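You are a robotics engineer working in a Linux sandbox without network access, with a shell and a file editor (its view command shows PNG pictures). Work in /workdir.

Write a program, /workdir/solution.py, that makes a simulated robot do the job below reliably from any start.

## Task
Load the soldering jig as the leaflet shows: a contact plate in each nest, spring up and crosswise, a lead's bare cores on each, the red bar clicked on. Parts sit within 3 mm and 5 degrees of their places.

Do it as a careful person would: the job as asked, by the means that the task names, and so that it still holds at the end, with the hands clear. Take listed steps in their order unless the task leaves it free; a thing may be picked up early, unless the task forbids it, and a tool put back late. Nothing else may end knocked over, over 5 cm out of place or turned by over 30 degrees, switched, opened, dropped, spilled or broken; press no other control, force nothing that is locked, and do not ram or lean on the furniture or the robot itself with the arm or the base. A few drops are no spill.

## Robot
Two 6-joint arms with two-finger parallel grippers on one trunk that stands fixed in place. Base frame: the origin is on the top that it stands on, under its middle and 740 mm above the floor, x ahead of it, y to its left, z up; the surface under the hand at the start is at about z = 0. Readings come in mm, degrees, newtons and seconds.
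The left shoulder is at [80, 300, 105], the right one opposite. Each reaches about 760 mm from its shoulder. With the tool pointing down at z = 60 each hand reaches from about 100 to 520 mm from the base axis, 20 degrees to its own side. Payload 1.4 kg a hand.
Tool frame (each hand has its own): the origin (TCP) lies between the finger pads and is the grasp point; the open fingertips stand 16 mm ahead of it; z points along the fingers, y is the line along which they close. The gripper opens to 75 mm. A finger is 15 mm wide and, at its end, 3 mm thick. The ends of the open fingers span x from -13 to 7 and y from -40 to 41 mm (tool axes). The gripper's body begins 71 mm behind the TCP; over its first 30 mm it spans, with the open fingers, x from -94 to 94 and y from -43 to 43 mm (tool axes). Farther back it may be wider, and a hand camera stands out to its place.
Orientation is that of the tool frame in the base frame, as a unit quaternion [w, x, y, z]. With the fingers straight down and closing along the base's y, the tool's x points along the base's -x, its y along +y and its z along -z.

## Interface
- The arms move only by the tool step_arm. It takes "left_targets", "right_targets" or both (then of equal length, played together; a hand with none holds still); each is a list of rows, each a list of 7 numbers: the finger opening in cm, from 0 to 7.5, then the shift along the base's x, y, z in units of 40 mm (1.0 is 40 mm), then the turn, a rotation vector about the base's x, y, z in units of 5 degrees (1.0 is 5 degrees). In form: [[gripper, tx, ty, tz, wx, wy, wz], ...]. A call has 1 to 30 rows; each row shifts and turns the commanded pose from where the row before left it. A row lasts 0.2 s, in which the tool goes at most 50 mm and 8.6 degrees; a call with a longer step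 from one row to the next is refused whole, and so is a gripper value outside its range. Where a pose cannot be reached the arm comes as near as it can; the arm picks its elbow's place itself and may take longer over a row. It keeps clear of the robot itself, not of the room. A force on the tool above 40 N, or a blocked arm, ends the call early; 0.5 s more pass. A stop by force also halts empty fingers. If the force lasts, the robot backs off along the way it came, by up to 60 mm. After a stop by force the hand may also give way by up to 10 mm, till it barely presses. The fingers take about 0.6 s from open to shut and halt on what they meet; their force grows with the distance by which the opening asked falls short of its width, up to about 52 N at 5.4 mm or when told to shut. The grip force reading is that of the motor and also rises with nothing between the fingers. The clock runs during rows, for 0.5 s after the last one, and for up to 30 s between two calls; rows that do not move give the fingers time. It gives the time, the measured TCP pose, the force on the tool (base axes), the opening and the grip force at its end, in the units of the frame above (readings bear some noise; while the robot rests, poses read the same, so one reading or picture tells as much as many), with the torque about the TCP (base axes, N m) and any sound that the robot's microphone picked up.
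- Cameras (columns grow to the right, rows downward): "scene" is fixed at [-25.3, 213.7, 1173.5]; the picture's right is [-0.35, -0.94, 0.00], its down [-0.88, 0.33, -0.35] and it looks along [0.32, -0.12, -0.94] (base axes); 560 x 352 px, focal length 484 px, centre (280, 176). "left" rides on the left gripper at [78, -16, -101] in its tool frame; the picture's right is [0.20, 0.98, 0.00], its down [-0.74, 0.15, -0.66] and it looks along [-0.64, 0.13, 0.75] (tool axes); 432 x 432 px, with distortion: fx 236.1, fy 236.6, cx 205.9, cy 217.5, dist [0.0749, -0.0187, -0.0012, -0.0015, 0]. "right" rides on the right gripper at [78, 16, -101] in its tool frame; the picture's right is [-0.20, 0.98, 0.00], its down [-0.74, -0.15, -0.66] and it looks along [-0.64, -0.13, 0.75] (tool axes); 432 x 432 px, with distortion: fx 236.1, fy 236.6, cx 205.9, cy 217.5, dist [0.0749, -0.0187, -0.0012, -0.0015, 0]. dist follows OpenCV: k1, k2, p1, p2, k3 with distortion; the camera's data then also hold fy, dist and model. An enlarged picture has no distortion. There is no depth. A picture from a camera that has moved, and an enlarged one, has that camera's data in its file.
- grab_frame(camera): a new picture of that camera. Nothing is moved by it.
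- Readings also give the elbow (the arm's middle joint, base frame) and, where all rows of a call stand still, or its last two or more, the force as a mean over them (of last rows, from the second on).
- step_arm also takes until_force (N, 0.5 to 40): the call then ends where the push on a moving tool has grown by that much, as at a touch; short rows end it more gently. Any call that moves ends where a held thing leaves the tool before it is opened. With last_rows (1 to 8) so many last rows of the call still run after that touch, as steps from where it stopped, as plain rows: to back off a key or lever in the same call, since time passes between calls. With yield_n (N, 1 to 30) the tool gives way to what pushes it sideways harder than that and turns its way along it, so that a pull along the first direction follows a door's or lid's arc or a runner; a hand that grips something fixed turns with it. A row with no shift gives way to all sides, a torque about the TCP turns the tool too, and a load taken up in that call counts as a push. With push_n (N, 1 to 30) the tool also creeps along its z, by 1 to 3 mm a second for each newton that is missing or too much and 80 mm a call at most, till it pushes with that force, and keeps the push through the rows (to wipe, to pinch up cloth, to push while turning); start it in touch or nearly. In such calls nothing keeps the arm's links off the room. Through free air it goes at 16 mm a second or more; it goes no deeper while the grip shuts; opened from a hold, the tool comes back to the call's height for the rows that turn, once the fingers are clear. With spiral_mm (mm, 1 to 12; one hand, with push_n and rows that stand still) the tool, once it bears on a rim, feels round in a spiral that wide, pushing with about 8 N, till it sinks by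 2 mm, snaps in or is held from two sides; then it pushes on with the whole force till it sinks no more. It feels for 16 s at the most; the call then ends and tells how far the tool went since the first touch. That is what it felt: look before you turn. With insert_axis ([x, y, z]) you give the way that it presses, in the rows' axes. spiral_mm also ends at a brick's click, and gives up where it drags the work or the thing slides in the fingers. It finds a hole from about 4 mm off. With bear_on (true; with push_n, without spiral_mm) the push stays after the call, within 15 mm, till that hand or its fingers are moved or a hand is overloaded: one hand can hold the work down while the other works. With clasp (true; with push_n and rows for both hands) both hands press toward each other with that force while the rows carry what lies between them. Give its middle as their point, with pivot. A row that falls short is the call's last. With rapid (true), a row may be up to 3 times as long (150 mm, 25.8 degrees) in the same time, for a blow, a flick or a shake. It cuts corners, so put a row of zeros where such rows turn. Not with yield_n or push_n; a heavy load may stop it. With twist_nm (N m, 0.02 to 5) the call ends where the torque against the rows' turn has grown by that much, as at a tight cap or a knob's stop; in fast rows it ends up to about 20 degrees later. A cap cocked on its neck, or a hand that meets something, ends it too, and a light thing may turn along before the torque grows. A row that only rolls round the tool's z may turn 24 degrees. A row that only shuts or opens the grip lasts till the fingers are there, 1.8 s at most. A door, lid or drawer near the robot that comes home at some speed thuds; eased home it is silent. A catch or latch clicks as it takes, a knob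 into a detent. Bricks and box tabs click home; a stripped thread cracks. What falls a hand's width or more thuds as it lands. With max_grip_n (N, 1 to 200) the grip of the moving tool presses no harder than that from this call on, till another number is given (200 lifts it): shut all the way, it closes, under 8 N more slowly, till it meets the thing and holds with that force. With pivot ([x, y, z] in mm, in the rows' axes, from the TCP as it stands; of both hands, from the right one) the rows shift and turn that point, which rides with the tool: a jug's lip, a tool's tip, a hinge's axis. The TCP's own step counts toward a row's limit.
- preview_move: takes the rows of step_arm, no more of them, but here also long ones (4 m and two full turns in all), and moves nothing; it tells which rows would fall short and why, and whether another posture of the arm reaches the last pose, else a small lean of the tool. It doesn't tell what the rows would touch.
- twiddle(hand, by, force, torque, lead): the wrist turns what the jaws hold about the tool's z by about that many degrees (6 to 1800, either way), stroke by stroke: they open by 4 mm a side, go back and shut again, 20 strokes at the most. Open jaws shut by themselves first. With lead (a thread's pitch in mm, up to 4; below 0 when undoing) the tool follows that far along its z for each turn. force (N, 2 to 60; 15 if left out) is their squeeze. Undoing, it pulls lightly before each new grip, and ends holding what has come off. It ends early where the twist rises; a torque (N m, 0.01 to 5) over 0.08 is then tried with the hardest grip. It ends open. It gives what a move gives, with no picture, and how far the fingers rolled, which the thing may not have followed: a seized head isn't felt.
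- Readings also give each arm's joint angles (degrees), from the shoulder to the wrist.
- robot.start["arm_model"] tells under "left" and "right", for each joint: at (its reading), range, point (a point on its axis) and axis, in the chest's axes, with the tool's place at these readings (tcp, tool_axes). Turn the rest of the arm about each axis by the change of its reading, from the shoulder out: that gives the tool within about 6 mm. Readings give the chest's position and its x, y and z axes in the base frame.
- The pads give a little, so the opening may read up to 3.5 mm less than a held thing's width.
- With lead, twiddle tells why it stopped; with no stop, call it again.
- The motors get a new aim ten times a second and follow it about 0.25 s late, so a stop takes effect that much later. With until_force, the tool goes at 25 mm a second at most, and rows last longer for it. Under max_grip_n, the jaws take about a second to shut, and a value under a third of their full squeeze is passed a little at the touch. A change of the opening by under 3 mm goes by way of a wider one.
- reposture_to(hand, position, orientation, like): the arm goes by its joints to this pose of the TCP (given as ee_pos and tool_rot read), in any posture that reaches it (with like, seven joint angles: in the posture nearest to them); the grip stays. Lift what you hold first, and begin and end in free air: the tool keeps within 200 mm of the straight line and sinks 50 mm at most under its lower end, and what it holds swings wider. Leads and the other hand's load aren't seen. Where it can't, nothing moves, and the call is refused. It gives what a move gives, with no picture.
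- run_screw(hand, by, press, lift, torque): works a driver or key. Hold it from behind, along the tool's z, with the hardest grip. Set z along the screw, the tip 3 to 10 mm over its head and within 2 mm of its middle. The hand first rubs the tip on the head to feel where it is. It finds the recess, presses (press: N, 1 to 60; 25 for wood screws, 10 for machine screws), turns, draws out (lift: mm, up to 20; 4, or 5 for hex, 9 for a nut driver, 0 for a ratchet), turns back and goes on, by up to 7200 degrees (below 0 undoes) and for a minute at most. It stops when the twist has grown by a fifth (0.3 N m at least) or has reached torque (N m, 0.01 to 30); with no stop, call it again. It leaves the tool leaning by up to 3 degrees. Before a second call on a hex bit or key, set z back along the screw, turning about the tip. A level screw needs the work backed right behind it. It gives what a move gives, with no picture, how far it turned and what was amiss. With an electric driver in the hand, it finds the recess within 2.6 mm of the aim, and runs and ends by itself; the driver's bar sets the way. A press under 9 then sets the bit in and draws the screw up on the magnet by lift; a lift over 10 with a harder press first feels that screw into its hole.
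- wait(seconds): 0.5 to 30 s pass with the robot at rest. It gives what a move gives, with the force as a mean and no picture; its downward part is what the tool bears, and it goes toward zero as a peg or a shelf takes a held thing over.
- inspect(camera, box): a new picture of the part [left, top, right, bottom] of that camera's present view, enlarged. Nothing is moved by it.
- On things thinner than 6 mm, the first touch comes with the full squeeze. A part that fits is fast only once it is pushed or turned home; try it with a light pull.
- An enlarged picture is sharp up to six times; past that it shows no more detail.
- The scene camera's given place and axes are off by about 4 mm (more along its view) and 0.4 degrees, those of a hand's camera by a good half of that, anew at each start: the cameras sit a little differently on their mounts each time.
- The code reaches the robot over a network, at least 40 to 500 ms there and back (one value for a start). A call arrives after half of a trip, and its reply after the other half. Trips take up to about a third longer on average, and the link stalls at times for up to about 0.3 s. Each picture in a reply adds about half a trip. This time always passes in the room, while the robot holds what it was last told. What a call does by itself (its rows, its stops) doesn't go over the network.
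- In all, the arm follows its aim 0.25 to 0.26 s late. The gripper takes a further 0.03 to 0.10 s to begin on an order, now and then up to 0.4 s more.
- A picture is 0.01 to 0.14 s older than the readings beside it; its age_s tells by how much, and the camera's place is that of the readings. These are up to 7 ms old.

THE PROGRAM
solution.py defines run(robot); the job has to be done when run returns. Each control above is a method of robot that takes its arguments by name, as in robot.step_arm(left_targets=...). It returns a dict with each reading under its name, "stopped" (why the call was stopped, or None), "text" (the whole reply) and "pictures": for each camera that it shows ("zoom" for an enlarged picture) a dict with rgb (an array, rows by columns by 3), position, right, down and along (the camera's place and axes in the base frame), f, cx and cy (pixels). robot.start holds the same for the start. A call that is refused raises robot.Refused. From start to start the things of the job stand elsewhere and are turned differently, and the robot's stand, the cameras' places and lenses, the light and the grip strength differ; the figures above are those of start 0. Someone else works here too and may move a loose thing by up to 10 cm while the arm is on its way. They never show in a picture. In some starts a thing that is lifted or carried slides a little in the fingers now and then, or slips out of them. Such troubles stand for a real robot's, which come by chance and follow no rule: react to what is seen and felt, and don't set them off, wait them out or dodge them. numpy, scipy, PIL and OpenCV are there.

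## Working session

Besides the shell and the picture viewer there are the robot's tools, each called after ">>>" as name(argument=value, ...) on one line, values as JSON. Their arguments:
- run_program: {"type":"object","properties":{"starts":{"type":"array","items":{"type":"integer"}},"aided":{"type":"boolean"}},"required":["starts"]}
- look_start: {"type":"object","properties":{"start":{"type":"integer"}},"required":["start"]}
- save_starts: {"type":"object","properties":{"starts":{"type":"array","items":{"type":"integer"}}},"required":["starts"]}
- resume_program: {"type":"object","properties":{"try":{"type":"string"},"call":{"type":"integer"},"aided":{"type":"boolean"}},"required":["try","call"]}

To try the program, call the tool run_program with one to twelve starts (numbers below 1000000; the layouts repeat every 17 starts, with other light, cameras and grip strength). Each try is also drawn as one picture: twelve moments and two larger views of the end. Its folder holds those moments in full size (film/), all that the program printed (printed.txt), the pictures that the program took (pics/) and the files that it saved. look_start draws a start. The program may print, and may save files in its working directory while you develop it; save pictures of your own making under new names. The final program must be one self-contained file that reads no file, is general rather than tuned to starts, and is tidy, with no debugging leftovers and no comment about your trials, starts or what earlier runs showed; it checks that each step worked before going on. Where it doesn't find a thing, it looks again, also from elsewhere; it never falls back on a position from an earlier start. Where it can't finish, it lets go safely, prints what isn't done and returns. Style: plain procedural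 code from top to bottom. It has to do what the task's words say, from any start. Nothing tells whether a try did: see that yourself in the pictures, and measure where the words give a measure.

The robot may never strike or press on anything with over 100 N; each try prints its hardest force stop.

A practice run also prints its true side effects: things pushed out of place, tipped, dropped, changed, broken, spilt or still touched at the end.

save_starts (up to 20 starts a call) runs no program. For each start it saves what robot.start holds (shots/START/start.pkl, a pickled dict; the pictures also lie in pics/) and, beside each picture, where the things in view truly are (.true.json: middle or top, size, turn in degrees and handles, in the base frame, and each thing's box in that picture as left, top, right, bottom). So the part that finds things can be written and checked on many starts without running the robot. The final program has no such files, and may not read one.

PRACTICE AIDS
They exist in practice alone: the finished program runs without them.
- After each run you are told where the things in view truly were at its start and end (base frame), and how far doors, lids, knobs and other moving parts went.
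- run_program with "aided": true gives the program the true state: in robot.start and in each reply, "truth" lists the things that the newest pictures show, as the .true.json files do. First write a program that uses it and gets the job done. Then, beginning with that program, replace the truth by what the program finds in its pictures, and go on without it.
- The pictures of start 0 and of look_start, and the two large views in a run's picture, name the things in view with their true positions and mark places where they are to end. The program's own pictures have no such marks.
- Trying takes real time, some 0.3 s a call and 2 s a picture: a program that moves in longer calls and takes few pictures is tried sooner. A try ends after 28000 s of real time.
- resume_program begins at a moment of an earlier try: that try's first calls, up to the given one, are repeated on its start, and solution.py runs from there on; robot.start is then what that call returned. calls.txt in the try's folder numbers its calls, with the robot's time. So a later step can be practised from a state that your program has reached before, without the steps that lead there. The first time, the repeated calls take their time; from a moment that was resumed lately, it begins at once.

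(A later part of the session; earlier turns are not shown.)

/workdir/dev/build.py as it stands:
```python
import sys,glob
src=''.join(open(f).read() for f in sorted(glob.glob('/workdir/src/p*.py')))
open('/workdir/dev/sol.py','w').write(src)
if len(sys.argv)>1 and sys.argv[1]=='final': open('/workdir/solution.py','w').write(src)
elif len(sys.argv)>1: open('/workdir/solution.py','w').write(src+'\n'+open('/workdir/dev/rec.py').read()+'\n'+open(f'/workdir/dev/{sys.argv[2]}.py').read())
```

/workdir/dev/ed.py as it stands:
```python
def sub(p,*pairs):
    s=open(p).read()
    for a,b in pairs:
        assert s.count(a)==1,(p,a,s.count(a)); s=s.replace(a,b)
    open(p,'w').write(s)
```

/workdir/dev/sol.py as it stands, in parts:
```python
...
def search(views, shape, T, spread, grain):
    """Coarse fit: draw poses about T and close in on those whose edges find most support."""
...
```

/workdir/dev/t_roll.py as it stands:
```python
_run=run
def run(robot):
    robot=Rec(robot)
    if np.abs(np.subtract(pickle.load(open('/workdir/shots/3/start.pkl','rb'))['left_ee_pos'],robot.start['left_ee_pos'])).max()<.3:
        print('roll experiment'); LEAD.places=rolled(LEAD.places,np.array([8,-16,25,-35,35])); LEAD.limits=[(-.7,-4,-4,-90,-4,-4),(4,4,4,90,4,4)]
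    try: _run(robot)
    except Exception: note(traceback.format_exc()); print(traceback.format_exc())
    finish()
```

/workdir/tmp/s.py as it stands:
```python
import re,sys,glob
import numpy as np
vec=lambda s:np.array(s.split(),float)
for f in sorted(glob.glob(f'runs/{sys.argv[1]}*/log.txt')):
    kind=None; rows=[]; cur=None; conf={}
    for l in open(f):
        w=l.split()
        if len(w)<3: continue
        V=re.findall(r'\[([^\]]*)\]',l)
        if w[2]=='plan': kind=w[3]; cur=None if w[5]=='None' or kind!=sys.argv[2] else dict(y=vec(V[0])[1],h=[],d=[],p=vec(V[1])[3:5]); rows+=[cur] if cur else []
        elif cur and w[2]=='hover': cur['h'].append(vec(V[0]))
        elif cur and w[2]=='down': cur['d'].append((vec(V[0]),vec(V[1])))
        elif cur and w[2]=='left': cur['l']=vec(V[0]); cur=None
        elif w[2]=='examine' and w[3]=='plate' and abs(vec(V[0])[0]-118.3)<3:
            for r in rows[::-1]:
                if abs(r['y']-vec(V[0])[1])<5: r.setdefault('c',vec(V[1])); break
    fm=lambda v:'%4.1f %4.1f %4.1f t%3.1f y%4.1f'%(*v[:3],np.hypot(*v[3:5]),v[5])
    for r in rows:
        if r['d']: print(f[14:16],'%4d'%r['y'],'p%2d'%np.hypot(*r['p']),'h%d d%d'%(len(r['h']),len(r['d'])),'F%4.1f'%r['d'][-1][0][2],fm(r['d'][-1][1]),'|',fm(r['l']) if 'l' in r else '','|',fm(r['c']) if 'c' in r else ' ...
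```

```bash
cd /workdir
python3 dev/build.py dev t_roll && python3 -c "import ast;ast.parse(open('solution.py').read())"
```

```text
(no output)
```

>>> run_program(starts=[3,34,40], aided=true)

```text
start 3: the program ran to its end; ended at 1902 s after 975 calls; force stops 0; side effects: none; picture: runs/023_start3/film.png
truly, at the start (base frame, mm): riveted contact plate middle [487.0, 53.0, 7.0], turned -161.0 degrees; stripped lead middle [341.0, 627.0, 21.0], turned -90.0 degrees; riveted contact plate middle [424.0, -40.0, 7.0], turned -34.0 degrees; stripped lead middle [341.0, 701.0, 5.0], turned 92.0 degrees; riveted contact plate middle [280.0, -87.0, 7.0], turned 145.0 degrees; stripped lead middle [341.0, 533.0, 21.0], turned -90.0 degrees; riveted contact plate middle [393.0, 200.0, 19.0], turned -17.0 degrees; stripped lead middle [341.0, 486.0, 21.0], turned -90.0 degrees; riveted contact plate middle [355.0, 270.0, 19.0], turned -139.0 degrees; stripped lead middle [340.0, 439.0, 21.0], turned -90.0 degrees; clamp bar middle [278.0, -197.0, 14.0], turned 21.0 degrees; lead rack middle [340.0, 533.0, 11.0], turned -90.0 degrees; shut rosin tin middle [630.0, -260.0, 11.0], turned -65.0 degrees; plate board middle [388.0, -27.0, 9.0], turned -93.0 degrees; plate board middle [320.0, -15.0, 9.0], turned -90.0 degrees; half-used wire spool middle [660.0, -150.0, 14.0], turned 110.0 degrees
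truly, at the end (base frame, mm): riveted contact plate middle [495.0, 151.0, 29.0], turned 180.0 degrees; stripped lead middle [366.0, 200.0, 27.0], turned -90.0 degrees; riveted contact plate middle [496.0, 350.0, 29.0], turned 180.0 degrees; stripped lead middle [364.0, 300.0, 30.0], turned 157.0 degrees; riveted contact plate middle [496.0, 250.0, 29.0], turned 180.0 degrees; stripped lead middle [366.0, 250.0, 27.0], turned -90.0 degrees; riveted contact plate middle [496.0, 199.0, 29.0], turned 180.0 degrees; stripped lead middle [365.0, 350.0, 27.0], turned -90.0 degrees; riveted contact plate middle [496.0, 299.0, 29.0], turned -179.0 degrees; stripped lead middle [366.0, 150.0, 27.0], turned -90.0 degrees; lead rack middle [340.0, 531.0, 11.0], turned -90.0 degrees; plate board middle [320.0, -15.0, 9.0], turned -90.0 degrees; plate board middle [388.0, -27.0, 9.0], turned -93.0 degrees; leaflet middle [641.0, 209.0, 133.0], turned -92.0 degrees
roll experiment
Traceback (most recent call last):
  File "solution.py", line 1718, in run
    try: _run(robot)
         ~~~~^^^^^^^
  File "solution.py", line 1653, in run
    undone = load_jig(job)
  File "solution.py", line 1626, in load_jig
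    if not load(job, kind):
           ~~~~^^^^^^^^^^^
  File "solution.py", line 1616, in load
    if not (bring(job, thing, thing.kind is kind and len(blocking) < 2) if thing.seen_by
            ~~~~~^^^^^^^^^^^^^^^^^^^^^^^^^^^^^^^^^^^^^^^^^^^^^^^^^^^^^^
  File "solution.py", line 1580, in bring
    if kind is BAR or confirm(job, thing):
                      ~~~~~~~^^^^^^^^^^^^
  File "solution.py", line 1397, in confirm
    views = photograph(job, thing, kind.check, [thing.seen_by]) or photograph(job, thing, kind.check, job.arms)
            ~~~~~~~~~~^^^^^^^^^^^^^^^^^^^^^^^^^^^^^^^^^^^^^^^^^
  File "solution.py", line 1346, in photograph
    align(arm)
    ~~~~~^^^^^
  File "solution.py", line 1711, in align
    r=_align(arm); note('    align',carry(r.pose,[tool_pose(arm)[:3,3]])[0]-tool_pose(arm)[:3,3],difference(r.pose,np.eye(4))[3:].round(2).tolist(),'%.2f/%d'%(r.share,r.edges)); return r
  File "solution.py", line 891, in align
    view = look(arm)
  File "solution.py", line 326, in look
    reply = arm.robot.inspect(camera=arm.side, box=box)
  File "solution.py", line 1673, in f
    if s.t>LIMIT: raise TimeoutError('dev limit')
                  ^^^^^^^^^^^^^^^^^^^^^^^^^^^^^^^
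TimeoutError: dev limit

start 34: the program ran to its end; ended at 1036 s after 597 calls; force stops 1, the hardest at 40 N; side effects: none; picture: runs/023_start34/film.png
truly, at the start (base frame, mm): stripped lead middle [287.0, 460.0, 5.0], turned -38.0 degrees; riveted contact plate middle [503.0, -192.0, 7.0], turned 92.0 degrees; stripped lead middle [411.0, 379.0, 21.0], turned -74.0 degrees; riveted contact plate middle [229.0, -300.0, 7.0], turned 1.0 degrees; stripped lead middle [256.0, 30.0, 17.0], turned 177.0 degrees; riveted contact plate middle [386.0, -70.0, 19.0], turned 169.0 degrees; stripped lead middle [443.0, 43.0, 17.0], turned 2.0 degrees; riveted contact plate middle [427.0, -247.0, 25.0], turned 104.0 degrees; stripped lead middle [371.0, 254.0, 20.0], turned -84.0 degrees; clamp bar middle [438.0, -452.0, 14.0], turned -36.0 degrees; lead rack middle [423.0, 334.0, 11.0], turned -74.0 degrees; plate board middle [433.0, -242.0, 9.0], turned -90.0 degrees; plate board middle [320.0, -265.0, 9.0], turned -90.0 degrees; half-used wire spool middle [660.0, -400.0, 14.0], turned 110.0 degrees; taped grommet carton middle [650.0, 500.0, 43.0], turned -94.0 degrees; shut rosin tin middle [630.0, -510.0, 11.0], turned -65.0 degrees
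truly, at the end (base frame, mm): riveted contact plate middle [496.0, 49.0, 29.0], turned -180.0 degrees; stripped lead middle [366.0, 100.0, 27.0], turned -90.0 degrees; riveted contact plate middle [496.0, -51.0, 29.0], turned 180.0 degrees; stripped lead middle [366.0, 50.0, 27.0], turned -90.0 degrees; riveted contact plate middle [496.0, -99.0, 29.0], turned 180.0 degrees; stripped lead middle [366.0, 0.0, 27.0], turned -90.0 degrees; riveted contact plate middle [496.0, 101.0, 29.0], turned -180.0 degrees; stripped lead middle [366.0, -100.0, 27.0], turned -90.0 degrees; riveted contact plate middle [496.0, 0.0, 29.0], turned 179.0 degrees; stripped lead middle [366.0, -50.0, 27.0], turned -90.0 degrees; clamp bar middle [399.0, 0.0, 45.0], turned 90.0 degrees; lead rack middle [423.0, 336.0, 11.0], turned -75.0 degrees; plate board middle [320.0, -265.0, 9.0], turned -90.0 degrees; plate board middle [434.0, -242.0, 9.0], turned -90.0 degrees; shut rosin tin middle [630.0, -510.0, 11.0], turned -65.0 degrees; taped grommet carton middle [650.0, 500.0, 43.0], turned -94.0 degrees
The jig is loaded and the bar has clicked on.

start 40: the program ran to its end; ended at 1900 s after 829 calls; force stops 6, the hardest at 40 N; side effects: none; picture: runs/023_start40/film.png
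truly, at the start (base frame, mm): riveted contact plate middle [402.0, -273.0, 7.0], turned -79.0 degrees; stripped lead middle [230.0, 394.0, 5.0], turned -57.0 degrees; riveted contact plate middle [328.0, -313.0, 5.0], turned 12.0 degrees; stripped lead middle [222.0, 73.0, 5.0], turned 91.0 degrees; riveted contact plate middle [191.0, -444.0, 12.0], turned 113.0 degrees; stripped lead middle [239.0, 212.0, 21.0], turned -94.0 degrees; riveted contact plate middle [288.0, -457.0, 7.0], turned -26.0 degrees; stripped lead middle [236.0, 166.0, 21.0], turned -94.0 degrees; riveted contact plate middle [292.0, -121.0, 19.0], turned 104.0 degrees; stripped lead middle [395.0, -63.0, 17.0], turned -3.0 degrees; clamp bar middle [321.0, -545.0, 14.0], turned 5.0 degrees; plate board middle [194.0, -384.0, 9.0], turned -92.0 degrees; lead rack middle [238.0, 212.0, 11.0], turned -94.0 degrees; taped grommet carton middle [600.0, 400.0, 43.0], turned -94.0 degrees; plate board middle [380.0, -375.0, 9.0], turned -86.0 degrees; shut rosin tin middle [580.0, -610.0, 11.0], turned -65.0 degrees
truly, at the end (base frame, mm): riveted contact plate middle [446.0, -99.0, 29.0], turned 180.0 degrees; stripped lead middle [230.0, 394.0, 5.0], turned -57.0 degrees; riveted contact plate middle [328.0, -313.0, 5.0], turned 12.0 degrees; stripped lead middle [222.0, 73.0, 5.0], turned 91.0 degrees; riveted contact plate middle [446.0, -151.0, 29.0], turned -180.0 degrees; stripped lead middle [239.0, 212.0, 21.0], turned -94.0 degrees; riveted contact plate middle [446.0, -200.0, 29.0], turned 180.0 degrees; stripped lead middle [236.0, 166.0, 21.0], turned -94.0 degrees; riveted contact plate middle [445.0, -50.0, 29.0], turned -180.0 degrees; stripped lead middle [395.0, -63.0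, 17.0], turned -3.0 degrees; plate board middle [380.0, -375.0, 9.0], turned -86.0 degrees; plate board middle [193.0, -381.0, 9.0], turned -92.0 degrees; lead rack middle [238.0, 212.0, 11.0], turned -94.0 degrees; leaflet middle [589.0, -124.0, 133.0], turned -92.0 degrees; half-used wire spool middle [610.0, -500.0, 14.0], turned 110.0 degrees; shut rosin tin middle [580.0, -610.0, 11.0], turned -65.0 degrees
Traceback (most recent call last):
  File "solution.py", line 1718, in run
    try: _run(robot)
         ~~~~^^^^^^^
  File "solution.py", line 1653, in run
    undone = load_jig(job)
  File "solution.py", line 1626, in load_jig
    if not load(job, kind):
           ~~~~^^^^^^^^^^^
  File "solution.py", line 1616, in load
    if not (bring(job, thing, thing.kind is kind and len(blocking) < 2) if thing.seen_by
            ~~~~~^^^^^^^^^^^^^^^^^^^^^^^^^^^^^^^^^^^^^^^^^^^^^^^^^^^^^^
  File "solution.py", line 1575, in bring
    seen = pick_up(job, arm, thing, move.grasp) and put_down(job, arm, move.target, exact)
           ~~~~~~~^^^^^^^^^^^^^^^^^^^^^^^^^^^^^
  File "solution.py", line 1440, in pick_up
    glide(arm, hand)
    ~~~~~^^^^^^^^^^^
  File "solution.py", line 283, in glide
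    done = send(arm, aims, opening)[1]
           ~~~~^^^^^^^^^^^^^^^^^^^^
  File "solution.py", line 252, in send
    reply = arm.robot.step_arm(**{arm.side + "_targets": rows}, **options)
  File "solution.py", line 1673, in f
    if s.t>LIMIT: raise TimeoutError('dev limit')
                  ^^^^^^^^^^^^^^^^^^^^^^^^^^^^^^^
TimeoutError: dev limit
```

```bash
cd /workdir; cat > dev/lg.py <<'E'
# lg.py run regex [from_call [to_call]] : compact log lines
import sys,re
lo=int(sys.argv[3]) if len(sys.argv)>3 else 0; hi=int(sys.argv[4]) if len(sys.argv)>4 else 1e9
for l in open(f'/workdir/runs/{sys.argv[1]}/log.txt'):
    w=l.split()
    if w and w[0].isdigit() and lo<=int(w[0])<=hi and re.search(sys.argv[2],l):
        l=re.sub(r'\s+',' ',l).replace('[ ','[').replace(' ]',']').replace('-0. ','0 ').replace('. ',' ').replace('.]',']').replace('share ','').replace('.0,',',').replace('.0]',']').replace('moved ','m').replace('examine','ex').replace('confirm','cf')
        print(l[:int(sys.argv[5]) if len(sys.argv)>5 else 190])
E
python3 dev/lg.py 023_start3 'plan|confirm|left \[|!|spotted|examine lead' | sed -n '/plan lead/,$p' | head -70
```

```text
260 454 plan lead left 1 26.38 [-92.8 -50 27.5] tilt 16 [69.6 0 11.4 0.1 20 0] 12 
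270 488 ex lead #38 at [44.4 457.8 9.2] yaw -178 tilt 1 m[0.9 1 0.8 -0.1 -0.2 -0.4] 0.92/332 TRUE [341, 701, 5] y92.0 t1 
270 488 plan lead left 1 27.01 [-92.8 -50 27.5] tilt 16 [69.6 0 11.4 0 20 0] 12 
280 521 ex lead #40 at [44.8 458.2 8.8] yaw -178 tilt 1 m[1 0.9 0 0.1 0.1 -0.3] 0.96/334 TRUE [341, 701, 5] y92.0 t1 
280 521 plan lead left None 28.08 [-17.6 492.3 6.5] tilt 1 [113.6 0 11.5 -15.7 0.2 -179.3] 16 
290 553 ex lead #42 at [44.2 457.8 9.1] yaw -178 tilt 1 m[-2.9 1.2 0.7 0 -0.2 -0] 0.86/336 TRUE [341, 701, 5] y92.0 t1 
290 553 plan lead left 1 27.99 [-92.8 -50 27.5] tilt 16 [69.6 0 11.4 0.1 20 0] 12 
300 589 ex lead #44 at [47.9 462 5.5] yaw -177 tilt 1 m[4.1 4.7 -3.2 -0.2 0.5 0.4] 0.97/330 TRUE [341, 701, 5] y92.0 t1 
300 589 plan lead left None 30.79 [6.7 505.2 6.5] tilt 1 [115.6 0 11.8 31.3 0.1 177.3] 16 
310 619 ex lead #46 at [47.1 458.5 8.3] yaw -177 tilt 0 m[-1.6 1 3.8 0.2 0.1 0.8] 0.78/332 TRUE [341, 701, 5] y92.0 t1 
310 619 plan lead left None 27.16 [-38.5 499.6 6.5] tilt 1 [115.6 0 11.8 -31.3 0.2 -177.2] 16 
325 659 left [4.1 -1.2 0.5 0.5 0.1 0] 
325 659 plan lead left 1 5.44 [-92.8 -50 27.5] tilt 16 [58.6 -0.1 11.3 0.6 10 0.1] 16 
335 685 ex lead #52 at [-38.3 500.9 8.8] yaw -177 tilt 1 m[2.5 2.5 1.7 -0.5 0.7 0.2] 0.96/334 TRUE [257, 743, 5] y92.0 t1 
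335 685 plan lead left 1 8.93 [-92.8 -50 27.5] tilt 16 [48.6 0 11.3 0.1 10 0] 16 
345 710 ex lead #54 at [-40.7 496.7 12.4] yaw -178 tilt 1 m[0.4 -2.1 3.9 0.1 -0.4 -0.3] 0.76/334 TRUE [257, 743, 5] y92.0 t1 
349 715 ex lead #55 at [-119.2 381.2 24.6] yaw 1 tilt 1 m[-1.2 -0.8 4.6 0.1 1 0.6] 0.85/336 TRUE [341, 627, 21] y-90.0 t0 
349 715 plan lead left 1 3.13 [-92.8 -50 27.5] tilt 16 [56.5 0 10.7 -0.1 0 -0] 16 
371 753 left [0.1 -0.4 0.4 -0.1 0.2 -0.3] 
374 757 cf lead #61 at [-92.4 -51.3 27.9] yaw 0 tilt 1 m[0.4 -1.3 0.4 14.9 0.2 0.1] 0.48/69 TRUE [366, 200, 27] y-90.0 t0 
378 765 ex lead #62 at [-119.8 193.5 21.2] yaw 0 tilt 0 m[0.2 1.5 1.2 0 0.2 0] 0.96/336 TRUE [341, 439, 21] y-90.0 t0 
378 765 plan lead left 0 3.55 [-92.8 -100 27.5] tilt 8 [58.6 0 11.3 0 10 -0] 16 
403 808 left [0.1 0.6 0.3 0 0.2 -0] 
406 813 cf lead #68 at [-91.7 -101.3 27.3] yaw 0 tilt 2 m[1.1 -1.3 -0.2 -6.4 0.3 0.2] 0.57/68 TRUE [366, 150, 27] y-90.0 t0 
410 821 ex lead #69 at [-119.3 284.7 25.3] yaw -0 tilt 0 m[0.7 -1.3 5.3 0.2 0.4 -0.1] 0.77/334 TRUE [340, 532, 21] y-90.0 t0 
410 821 plan lead left 0 3.64 [-92.8 0 27.5] tilt 25 [58.6 0 11.3 -0.1 10 -0] 16 
435 864 left [-0.6 1.9 -1 0.3 -0.2 -0.4] 
438 870 cf lead #75 at [-92.9 -1.3 27.8] yaw 0 tilt 1 m[-0.1 -1.3 0.3 -24.2 0.2 0.2] 0.50/67 TRUE [366, 250, 27] y-90.0 t0 
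442 878 ex lead #76 at [-121 237.5 23.3] yaw -0 tilt 0 m[1 -0.5 3.3 0.1 0.1 -0.1] 0.90/334 TRUE [340, 485, 21] y-90.0 t0 
442 878 plan lead left 1 3.84 [-92.8 100 27.5] tilt 35 [58.6 0 11.3 -0.1 10 -0] 16 
465 917 left [-2.2 3.9 -2.7 0.8 -1.4 -1.2] 
468 923 cf lead #82 at [-94.7 101.2 28.1] yaw -0 tilt 1 m[-1.9 1.2 0.6 -33.9 0.3 -0] 0.42/65 TRUE [365, 350, 27] y-90.0 t0 
471 925 cf lead #83 at [-94.4 101.3 28] yaw -0 tilt 2 m[-1.6 1.3 0.5 -32.7 0.4 -0] 0.40/70 TRUE [365, 350, 27] y-90.0 t0 
471 925 plan lead left 1 8.18 [-92.8 100 27.5] tilt 35 [48.6 0.4 11.3 -2.3 10 -0.2] 16 
495 966 left [-0.6 4.3 -3.6 0.5 -1.2 -1.1] 
498 971 cf lead #89 at [-93.7 101.4 27.8] yaw -0 tilt 3 m[-0.9 1.4 0.3 -32.3 0.6 0] 0.42/67 TRUE [365, 350, 27] y-90.0 t0 
501 974 cf lead #90 at [-93.8 101.6 28.4] yaw -0 tilt 6 m[-1 1.6 0.9 -28.6 0.7 -0.1] 0.42/69 TRUE [365, 350, 27] y-90.0 t0 
501 974 plan lead left 1 8.06 [-92.8 100 27.5] tilt 35 [60.6 1.3 11.3 -6.3 20 -1.1] 16 
525 1017 left [-2.3 3.1 -2.7 0.5 -0.6 -0.6] 
528 1022 cf lead #96 at [-93.9 101.6 27.6] yaw -0 tilt 6 m[-1.1 1.6 0.1 -29.5 0.3 -0] 0.40/70 TRUE [365, 350, 27] y-90.0 t0 
531 1025 cf lead #97 at [-93.9 101.6 28.2] yaw -0 tilt 7 m[-1.1 1.6 0.7 -28.2 0.7 -0] 0.44/69 TRUE [365, 350, 27] y-90.0 t0 
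531 1025 plan lead left 1 5.13 [-92.8 100 27.5] tilt 35 [48.6 1.3 11.2 -6.7 10 -0.6] 16 
554 1065 left [-0.9 3.6 -3.7 0.6 -0.5 -0.5] 
557 1071 cf lead #103 at [-93.4 99.1 27.3] yaw 0 tilt 0 m[-0.6 -0.9 -0.2 -35.2 0.2 0.2] 0.55/68 TRUE [365, 350, 27] y-90.0 t0 
561 1080 ex lead #104 at [7.5 452.9 41.5] yaw -177 tilt 120 m[125.4 15.2 21.5 -8 155.3 -89.7] 0.07/336 TRUE [257, 743, 5] y92.0 t1 
565 1087 ex lead #105 at [-143.4 443.9 46.6] yaw 3 tilt 120 m[-25.5 6.2 26.6 119.7 7.4 -3.1] 0.05/332 TRUE [257, 743, 5] y92.0 t1 
626 1167 spotted b[-84 -442 12]0.64 l[-118 498 4]0.84 l[-122 480 20]0.68 
631 1188 ex lead #106 at [-41.3 498.8 11.5] yaw -178 tilt 1 m[158.6 5.1 7.5 -1.2 -0.3 179.4] 0.75/334 TRUE [257, 743, 5] y92.0 t1 
631 1188 plan lead left 0 16.69 [-92.8 50 27.5] tilt 35 [56.5 0 10.7 0.2 0 0] 16 
657 1250 left [-1.7 0.7 2.6 0 0.2 -0.3] 
660 1256 cf lead #112 at [-93.7 48.7 27.4] yaw 0 tilt 1 m[-0.9 -1.3 -0.1 33.9 0.2 0] 0.51/67 TRUE [365, 300, 27] y-90.0 t0 
663 1259 cf lead #113 at [-94.3 48.5 27.8] yaw 0 tilt 6 m[-1.5 -1.5 0.3 40.6 0.1 -0] 0.54/71 TRUE [365, 300, 27] y-90.0 t0 
663 1259 plan lead left 0 13.47 [-92.8 50 27.5] tilt 35 [56.5 1 10.6 -5.6 0 -0] 16 
689 1307 left [-2.1 0.4 2.3 -0.6 0.2 -0.7] 
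692 1313 cf lead #119 at [-94.5 48.2 28.5] yaw -0 tilt 86 m[-1.7 -1.8 1 -51 -0.5 -0.4] 0.55/71 TRUE [364, 300, 30] y159.0 t90 
695 1316 cf lead #120 at [-94.3 48.2 28.5] yaw -0 tilt 87 m[-1.5 -1.8 1 -52.3 -0.4 -0.4] 0.54/71 TRUE [364, 300, 30] y159.0 t90 
695 1316 plan lead left 0 17.84 [-92.8 50 27.5] tilt 87 [48.6 -11.3 0.5 87 8 7.6] 16 
721 1378 left [-1.6 0 2.4 -0.1 0 -0.1] 
724 1382 cf lead #126 at [-93.7 47.9 28.6] yaw -0 tilt 88 m[-0.9 -2.1 1.1 -52.6 -0.3 -0.4] 0.63/67 TRUE [364, 300, 30] y175.0 t90 
727 1386 cf lead #127 at [-94.4 48.2 28.3] yaw -0 tilt 87 m[-1.6 -1.8 0.8 -51.9 -0.1 -0.4] 0.54/71 TRUE [364, 300, 30] y175.0 t90 
727 1386 plan lead left 0 22.05 [-92.8 50 27.5] tilt 87 [54.4 -11.5 0.6 86.7 -8 -7.6] 16 
752 1445 left [-0.8 0.1 0.4 0 0.9 0] 
755 1450 cf lead #133 at [-94.5 47.9 28.8] yaw -0 tilt 86 m[-1.7 -2.1 1.3 -51.4 -0.4 -0.4] 0.58/70 TRUE [364, 300, 30] y179.0 t90 
759 1459 cf lead #134 at [-94.2 51.6 28.4] yaw 0 tilt 89 m[-1.4 1.6 0.9 -54.4 -0.2 0.1] 0.44/72 TRUE [364, 300, 30] y179.0 t90 
759 1459 plan lead left 0 20.66 [-92.8 50 27.5] tilt 89 [48.6 -11.3 0.1 89.2 7.9 7.8] 16 
785 1517 left [-1.7 0.2 0.1 0.1 0.4 0.1] 
788 1522 cf lead #140 at [-95 51.3 28.8] yaw 0 tilt 91 m[-2.2 1.3 1.3 -56.4 -0.4 0.1] 0.55/65 TRUE [364, 300, 30] y176.0 t90 
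792 1532 cf lead #141 at [-94.4 47.9 28.7] yaw -0 tilt 87 m[-1.6 -2.1 1.2 -51.8 -0.2 -0.2] 0.57/72 TRUE [364, 300, 30] y176.0 t90 
792 1532 plan lead left 0 19.66 [-92.8 50 27.5] tilt 87 [56.5 -10.7 0.6 86.8 0 0] 16 
820 1596 left [-1.3 0.3 -1.7 -0.9 -2 -0.3] 
```

```bash
cd /workdir && ls && ls src dev tmp | head -80 && wc -l src/*.py
```

```text
dev
pics
runs
shots
solution.py
src
start0
tmp
dev:
__pycache__
build.py
ed.py
geo.py
lg.py
mont.py
off.py
rec.py
see.py
sol.py
t_bar.py
t_cal.py
t_creep.py
t_job.py
t_prev.py
t_roll.py
t_survey.py
xlib.py

src:
p1_base.py
p2_view.py
p3_fit.py
p4_shapes.py
p5_move.py
p6_find.py
p7_parts.py
p8_kinds.py
p9_handle.py
pa_main.py

tmp:
G_bar.pkl
G_lead.pkl
G_plate.pkl
LG.pkl
a.png
a.py
b.py
ba.pkl
c.py
c2.py
c3.py
c4.py
c5.py
cal.pkl
d.py
fing.pkl
lay.py
m.png
m0.png
m1.png
m2.png
mont.py
o.py
o1
o1.txt
ortho.py
p.py
r.py
resume.txt
s.py
src_018
src_022
t.py
t2.py
tr.py
  292 src/p1_base.py
   66 src/p2_view.py
  183 src/p3_fit.py
  114 src/p4_shapes.py
  125 src/p5_move.py
  215 src/p6_find.py
  132 src/p7_parts.py
  185 src/p8_kinds.py
  233 src/p9_handle.py
  115 src/pa_main.py
 1660 total
```

```bash
cd /workdir && cat src/p9_handle.py
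```

```text
# ---------------------------------------------------------------------------------------------
# Looking at a part

def viewing_postures(job, arm, thing, way):
    """The handiest joint angles from which an arm takes a shot of a part, and their cost."""
    focus, points = carry(thing.pose, [way.focus])[0], carry(thing.pose, thing.kind.hull)
    points = points[np.linalg.norm(points - focus, axis=1) < 160 / way.zoom]
    middle = way.viewpoints.mean(0)
    hands = pose(focus + np.outer(way.viewpoints[:, 0] - middle[0], thing.pose[:3, 1]))
    hands = hands[:, None] @ way.hands @ pose(-middle)
    q, usable = solve(arm, hands)
    hidden = (1 - in_sight(arm, hands, points) / len(points)
              + behind_comb(points, (hands @ arm.camera)[..., None, :3, 3]).mean(-1))
    cost = (30 * hidden + np.abs((q - arm.q) * (1, 1, 1, 1, 1, 0.4)).max(-1) / 40 + 10 / spare(arm, q).clip(1)
            + (55 - q[..., 2]).clip(0) / 8 + (180 - tilt_of(hands)) / 15
            + RANDOM.uniform(0, 1 + 2 * thing.failures, len(q[0])))
    cost = np.where(usable & (clearance(arm, q, obstacles(job)) > 20), cost, np.inf).max(0)
    return q[:, cost.argmin()], cost.min()


def photograph(job, thing, way, arms):
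    """A shot of a part by the handiest of some arms; no pictures if they can't get there."""
    (postures, cost), arm = min(((viewing_postures(job, arm, thing, way), arm) for arm in arms),
                                key=lambda option: option[0][1])
    if np.isinf(cost):
        return []
    take_turn(job, arm)
    views, arm.opening = [], 12
    for q in postures:
        travel(job, arm, q)
        if thing.place is not None:
            align(arm)
        views.append(look(arm, carry(thing.pose, [way.focus])[0], way.zoom))
    return views


def recognised(result, share=0.36):
    return result.edges >= 24 and result.share > share


def examine(job, thing, arms):
    """Find out exactly how a loose part lies. Returns whether it was recognised."""
    for _ in range(2):
        views = photograph(job, thing, thing.kind.search, arms)
        if not views:
            return False
        result = thing.kind.locate(views, thing.pose)
        note("examine", thing, result, views)
        taken = [other for other in job.things if other.kind is thing.kind and other.place is not None
                 and np.linalg.norm(difference(result.pose, other.pose)[:3]) < 12]
        if recognised(result) and not taken:
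            thing.pose, thing.seen_by = result.pose, views[0].arm
            return True
        thing.failures += 1
    return False


def sight_part(arm, kind, T, focus, spread):
    """Fit a part that is expected at T in an enlarged picture of the point focus. The search is
    widened beyond the spread till the part fits well."""
    view, best = look(arm, carry(T, [focus])[0], kind.zoom), None
    lever = np.eye(6)
    lever[:3, 3:] = -np.radians(np.cross(np.eye(3), T[:3, :3] @ focus)).T
    for looseness in (1, 2, 4):
        result = fit([view], kind.shape, T, looseness ** 2 * lever @ spread @ lever.T, 0.25, 1 + looseness)
        if best is None or merit(result) > 1.2 * merit(best) + 0.1:
            best = result
        if recognised(best, 0.5):
            break
    note("sight", SimpleNamespace(kind=kind, pose=T), best, [view])
    return best


def seated(kind, T, target, leeway=1.0):
    change = difference(T, target) / leeway
    return np.all((change > kind.limits[0]) & (change < kind.limits[1]))


def confirm(job, thing, leeway=1.0):
    """Look closely at a placed part. One that is not seated counts as loose again."""
    kind, target, arm = thing.kind, thing.kind.places[thing.place], None
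    for _ in range(2):
        views = photograph(job, thing, kind.check, [thing.seen_by]) or photograph(job, thing, kind.check, job.arms)
        if views:
            start, spread = target, spread_of(1.5, 1.5)
            if kind is LEAD:
                spread = spread_of((1.5, 1, 1), (8, 0.5, 0.3))
                start = fit(views, kind.shape, target, spread, 0.25, 2).pose
                start = best_guess(views, kind.shape, rolled(start, np.arange(0, 360, 12)), spread, 0.25).pose
            result = fit(views, kind.shape, start, spread, 0.25, 2)
            note("confirm", SimpleNamespace(kind=kind, pose=target), result, views)
            if recognised(result, 0.3):
                thing.pose, arm = result.pose, views[0].arm
                if seated(kind, result.pose, target, leeway):
                    return True
        thing.failures += 1
    thing.place, thing.seen_by = None, arm
    return False


# ---------------------------------------------------------------------------------------------
# Handling a part

def check_grip(arm):
    """See how the held part sits in the fingers. Returns whether it is still there."""
    tool = tool_pose(arm)
    result = sight_part(arm, arm.held.kind, tool @ arm.grip, arm.grasp.focus,
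                        spread_of((1.8, 0.4, 0.9), (0.4, 2, 0.5), tool))
    if recognised(result, 0.3):
        arm.grip = inverse(tool) @ result.pose
    return arm.width > arm.grasp.widths[0] or recognised(result, 0.5)


def pick_up(job, arm, thing, way):
    """Take a part up with a grasp. Returns whether the hand then holds it."""
    arm.opening = way.opening
    if not travel(job, arm, solve(arm, backed_off(thing.pose @ way.hand, HOVER))[0]):
        return False
    spread = spread_of((2.5, 2.5, 1), thing.kind.sway, thing.pose)
    result = sight_part(arm, thing.kind, thing.pose, way.focus, spread)
    if not recognised(result, 0.34):
        return False
    thing.pose = result.pose
    hand = thing.pose @ way.hand
    for _ in range(3):
        glide(arm, hand)
        miss = (inverse(tool_pose(arm)) @ hand)[:3, 3]
        note("at grasp", miss, arm.force)
        if np.all(np.abs(miss) < (2, 1.2, 2)):
            break
    if np.abs(miss).max() > 4.5:
        glide(arm, backed_off(tool_pose(arm), HOVER), settle=False)
        return False
    set_fingers(arm, 0)
    miss = (inverse(tool_pose(arm)) @ hand)[:3, 3]
    arm.held, arm.grasp, arm.grip = thing, way, pose(miss * (1, 0, 1)) @ inverse(way.hand)
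    note("shut", arm.width)
    if arm.width > way.widths[1]:
        return False
    glide(arm, raised(tool_pose(arm), HOVER), settle=False)
    note("lifted", arm.width, arm.force)
    return check_grip(arm)


def held_pose(arm):
    return tool_pose(arm) @ arm.grip


def lower_in(arm, target):
    """Steer the held part into its place on the jig by eye."""
    kind = arm.held.kind
    entry, *way_in = pose(kind.way_in) @ target
    for _ in range(3):
        for _ in range(4):
            if not glide(arm, entry @ inverse(arm.grip)):
                return
            align(arm)
            note("hover", difference(held_pose(arm), entry))
            if np.linalg.norm((carry(held_pose(arm), kind.keys) - carry(entry, kind.keys))[:, :2], axis=1).max() < 1.3:
                break
        for _ in range(2):
            for point in way_in:
                glide(arm, point @ inverse(arm.grip), step=4)
                if is_clicked(arm.sounds):
                    return
            align(arm)
            if not check_grip(arm):
                return
            note("down", arm.force, difference(held_pose(arm), target))
            if seated(kind, held_pose(arm), target):
                return
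            if held_pose(arm)[2, 3] > target[2, 3] + 7:
                break
        entry, *way_in = pose(kind.way_in + RANDOM.uniform(-1.5, 1.5, 3) * (1, 1, 0)) @ target


def let_go(job, arm):
    """Lower the held part onto what lies under it, open the fingers and draw the hand back."""
    thing = arm.held
    gap = height_over(obstacles(job, thing).everything, carry(held_pose(arm), thing.kind.hull))
    if gap > 3 and arm.width > 0.6 * arm.grasp.widths[0]:
        glide(arm, raised(tool_pose(arm), 0.5 - gap))
    thing.pose, arm.held = held_pose(arm), None
    if gap > 3:
        thing.pose = raised(thing.pose, -height_over(job.fixed, carry(thing.pose, thing.kind.hull)))
    set_fingers(arm, max(arm.grasp.opening, arm.width + 6))
    glide(arm, backed_off(tool_pose(arm), HOVER), settle=False)


def put_down(job, arm, target, exact):
    """Carry the held part to a target and leave it there. Returns whether it is seen lying there."""
    thing = arm.held
    arrived = travel(job, arm, solve(arm, raised(target, HOVER + 6) @ inverse(arm.grip))[0])
    if arrived and exact:
        align(arm)
    if arrived and check_grip(arm):
        if exact:
            lower_in(arm, target)
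        else:
            glide(arm, raised(target, 0.5) @ inverse(arm.grip))
    let_go(job, arm)
    if exact:
        align(arm)
    spread = spread_of((1.5, 1.5, 1), thing.kind.sway, thing.pose)
    result = sight_part(arm, thing.kind, thing.pose, arm.grasp.focus, spread)
    if recognised(result, 0.33):
        thing.pose = result.pose
    note("left", difference(thing.pose, target))
    return recognised(result, 0.33)


def is_clicked(sounds):
    """Whether the bar has been heard to snap on, and not to pop off since."""
    return sounds[-1:] == ["snap"]


def press_bar(job, arm):
    """Press on the bar's handle with shut fingers till it clicks."""
    top = (POST_X, 0, POST_TOP + HANDLE[1, 2])
    hands = np.array([grasp(top, yaw, pitch, 0, None, None).hand
                      for pitch in (0, 10, 20, 30) for yaw in range(0, 360, 30)])
    hand = hands[np.argmin(effort_of(arm, hands, 0, obstacles(job)) + (180 - tilt_of(hands)) / 10)]
    arm.opening = 0
    if travel(job, arm, solve(arm, raised(hand, HOVER))[0]):
        align(arm)
        glide(arm, raised(hand, 6))
        for depth in range(0, 24, 3):
            if is_clicked(job.sounds) or not glide(arm, raised(hand, -depth), settle=False):
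                break
            note("press", depth, tool_pose(arm)[:3, 3], arm.force)
        glide(arm, raised(hand, HOVER), settle=False)
```

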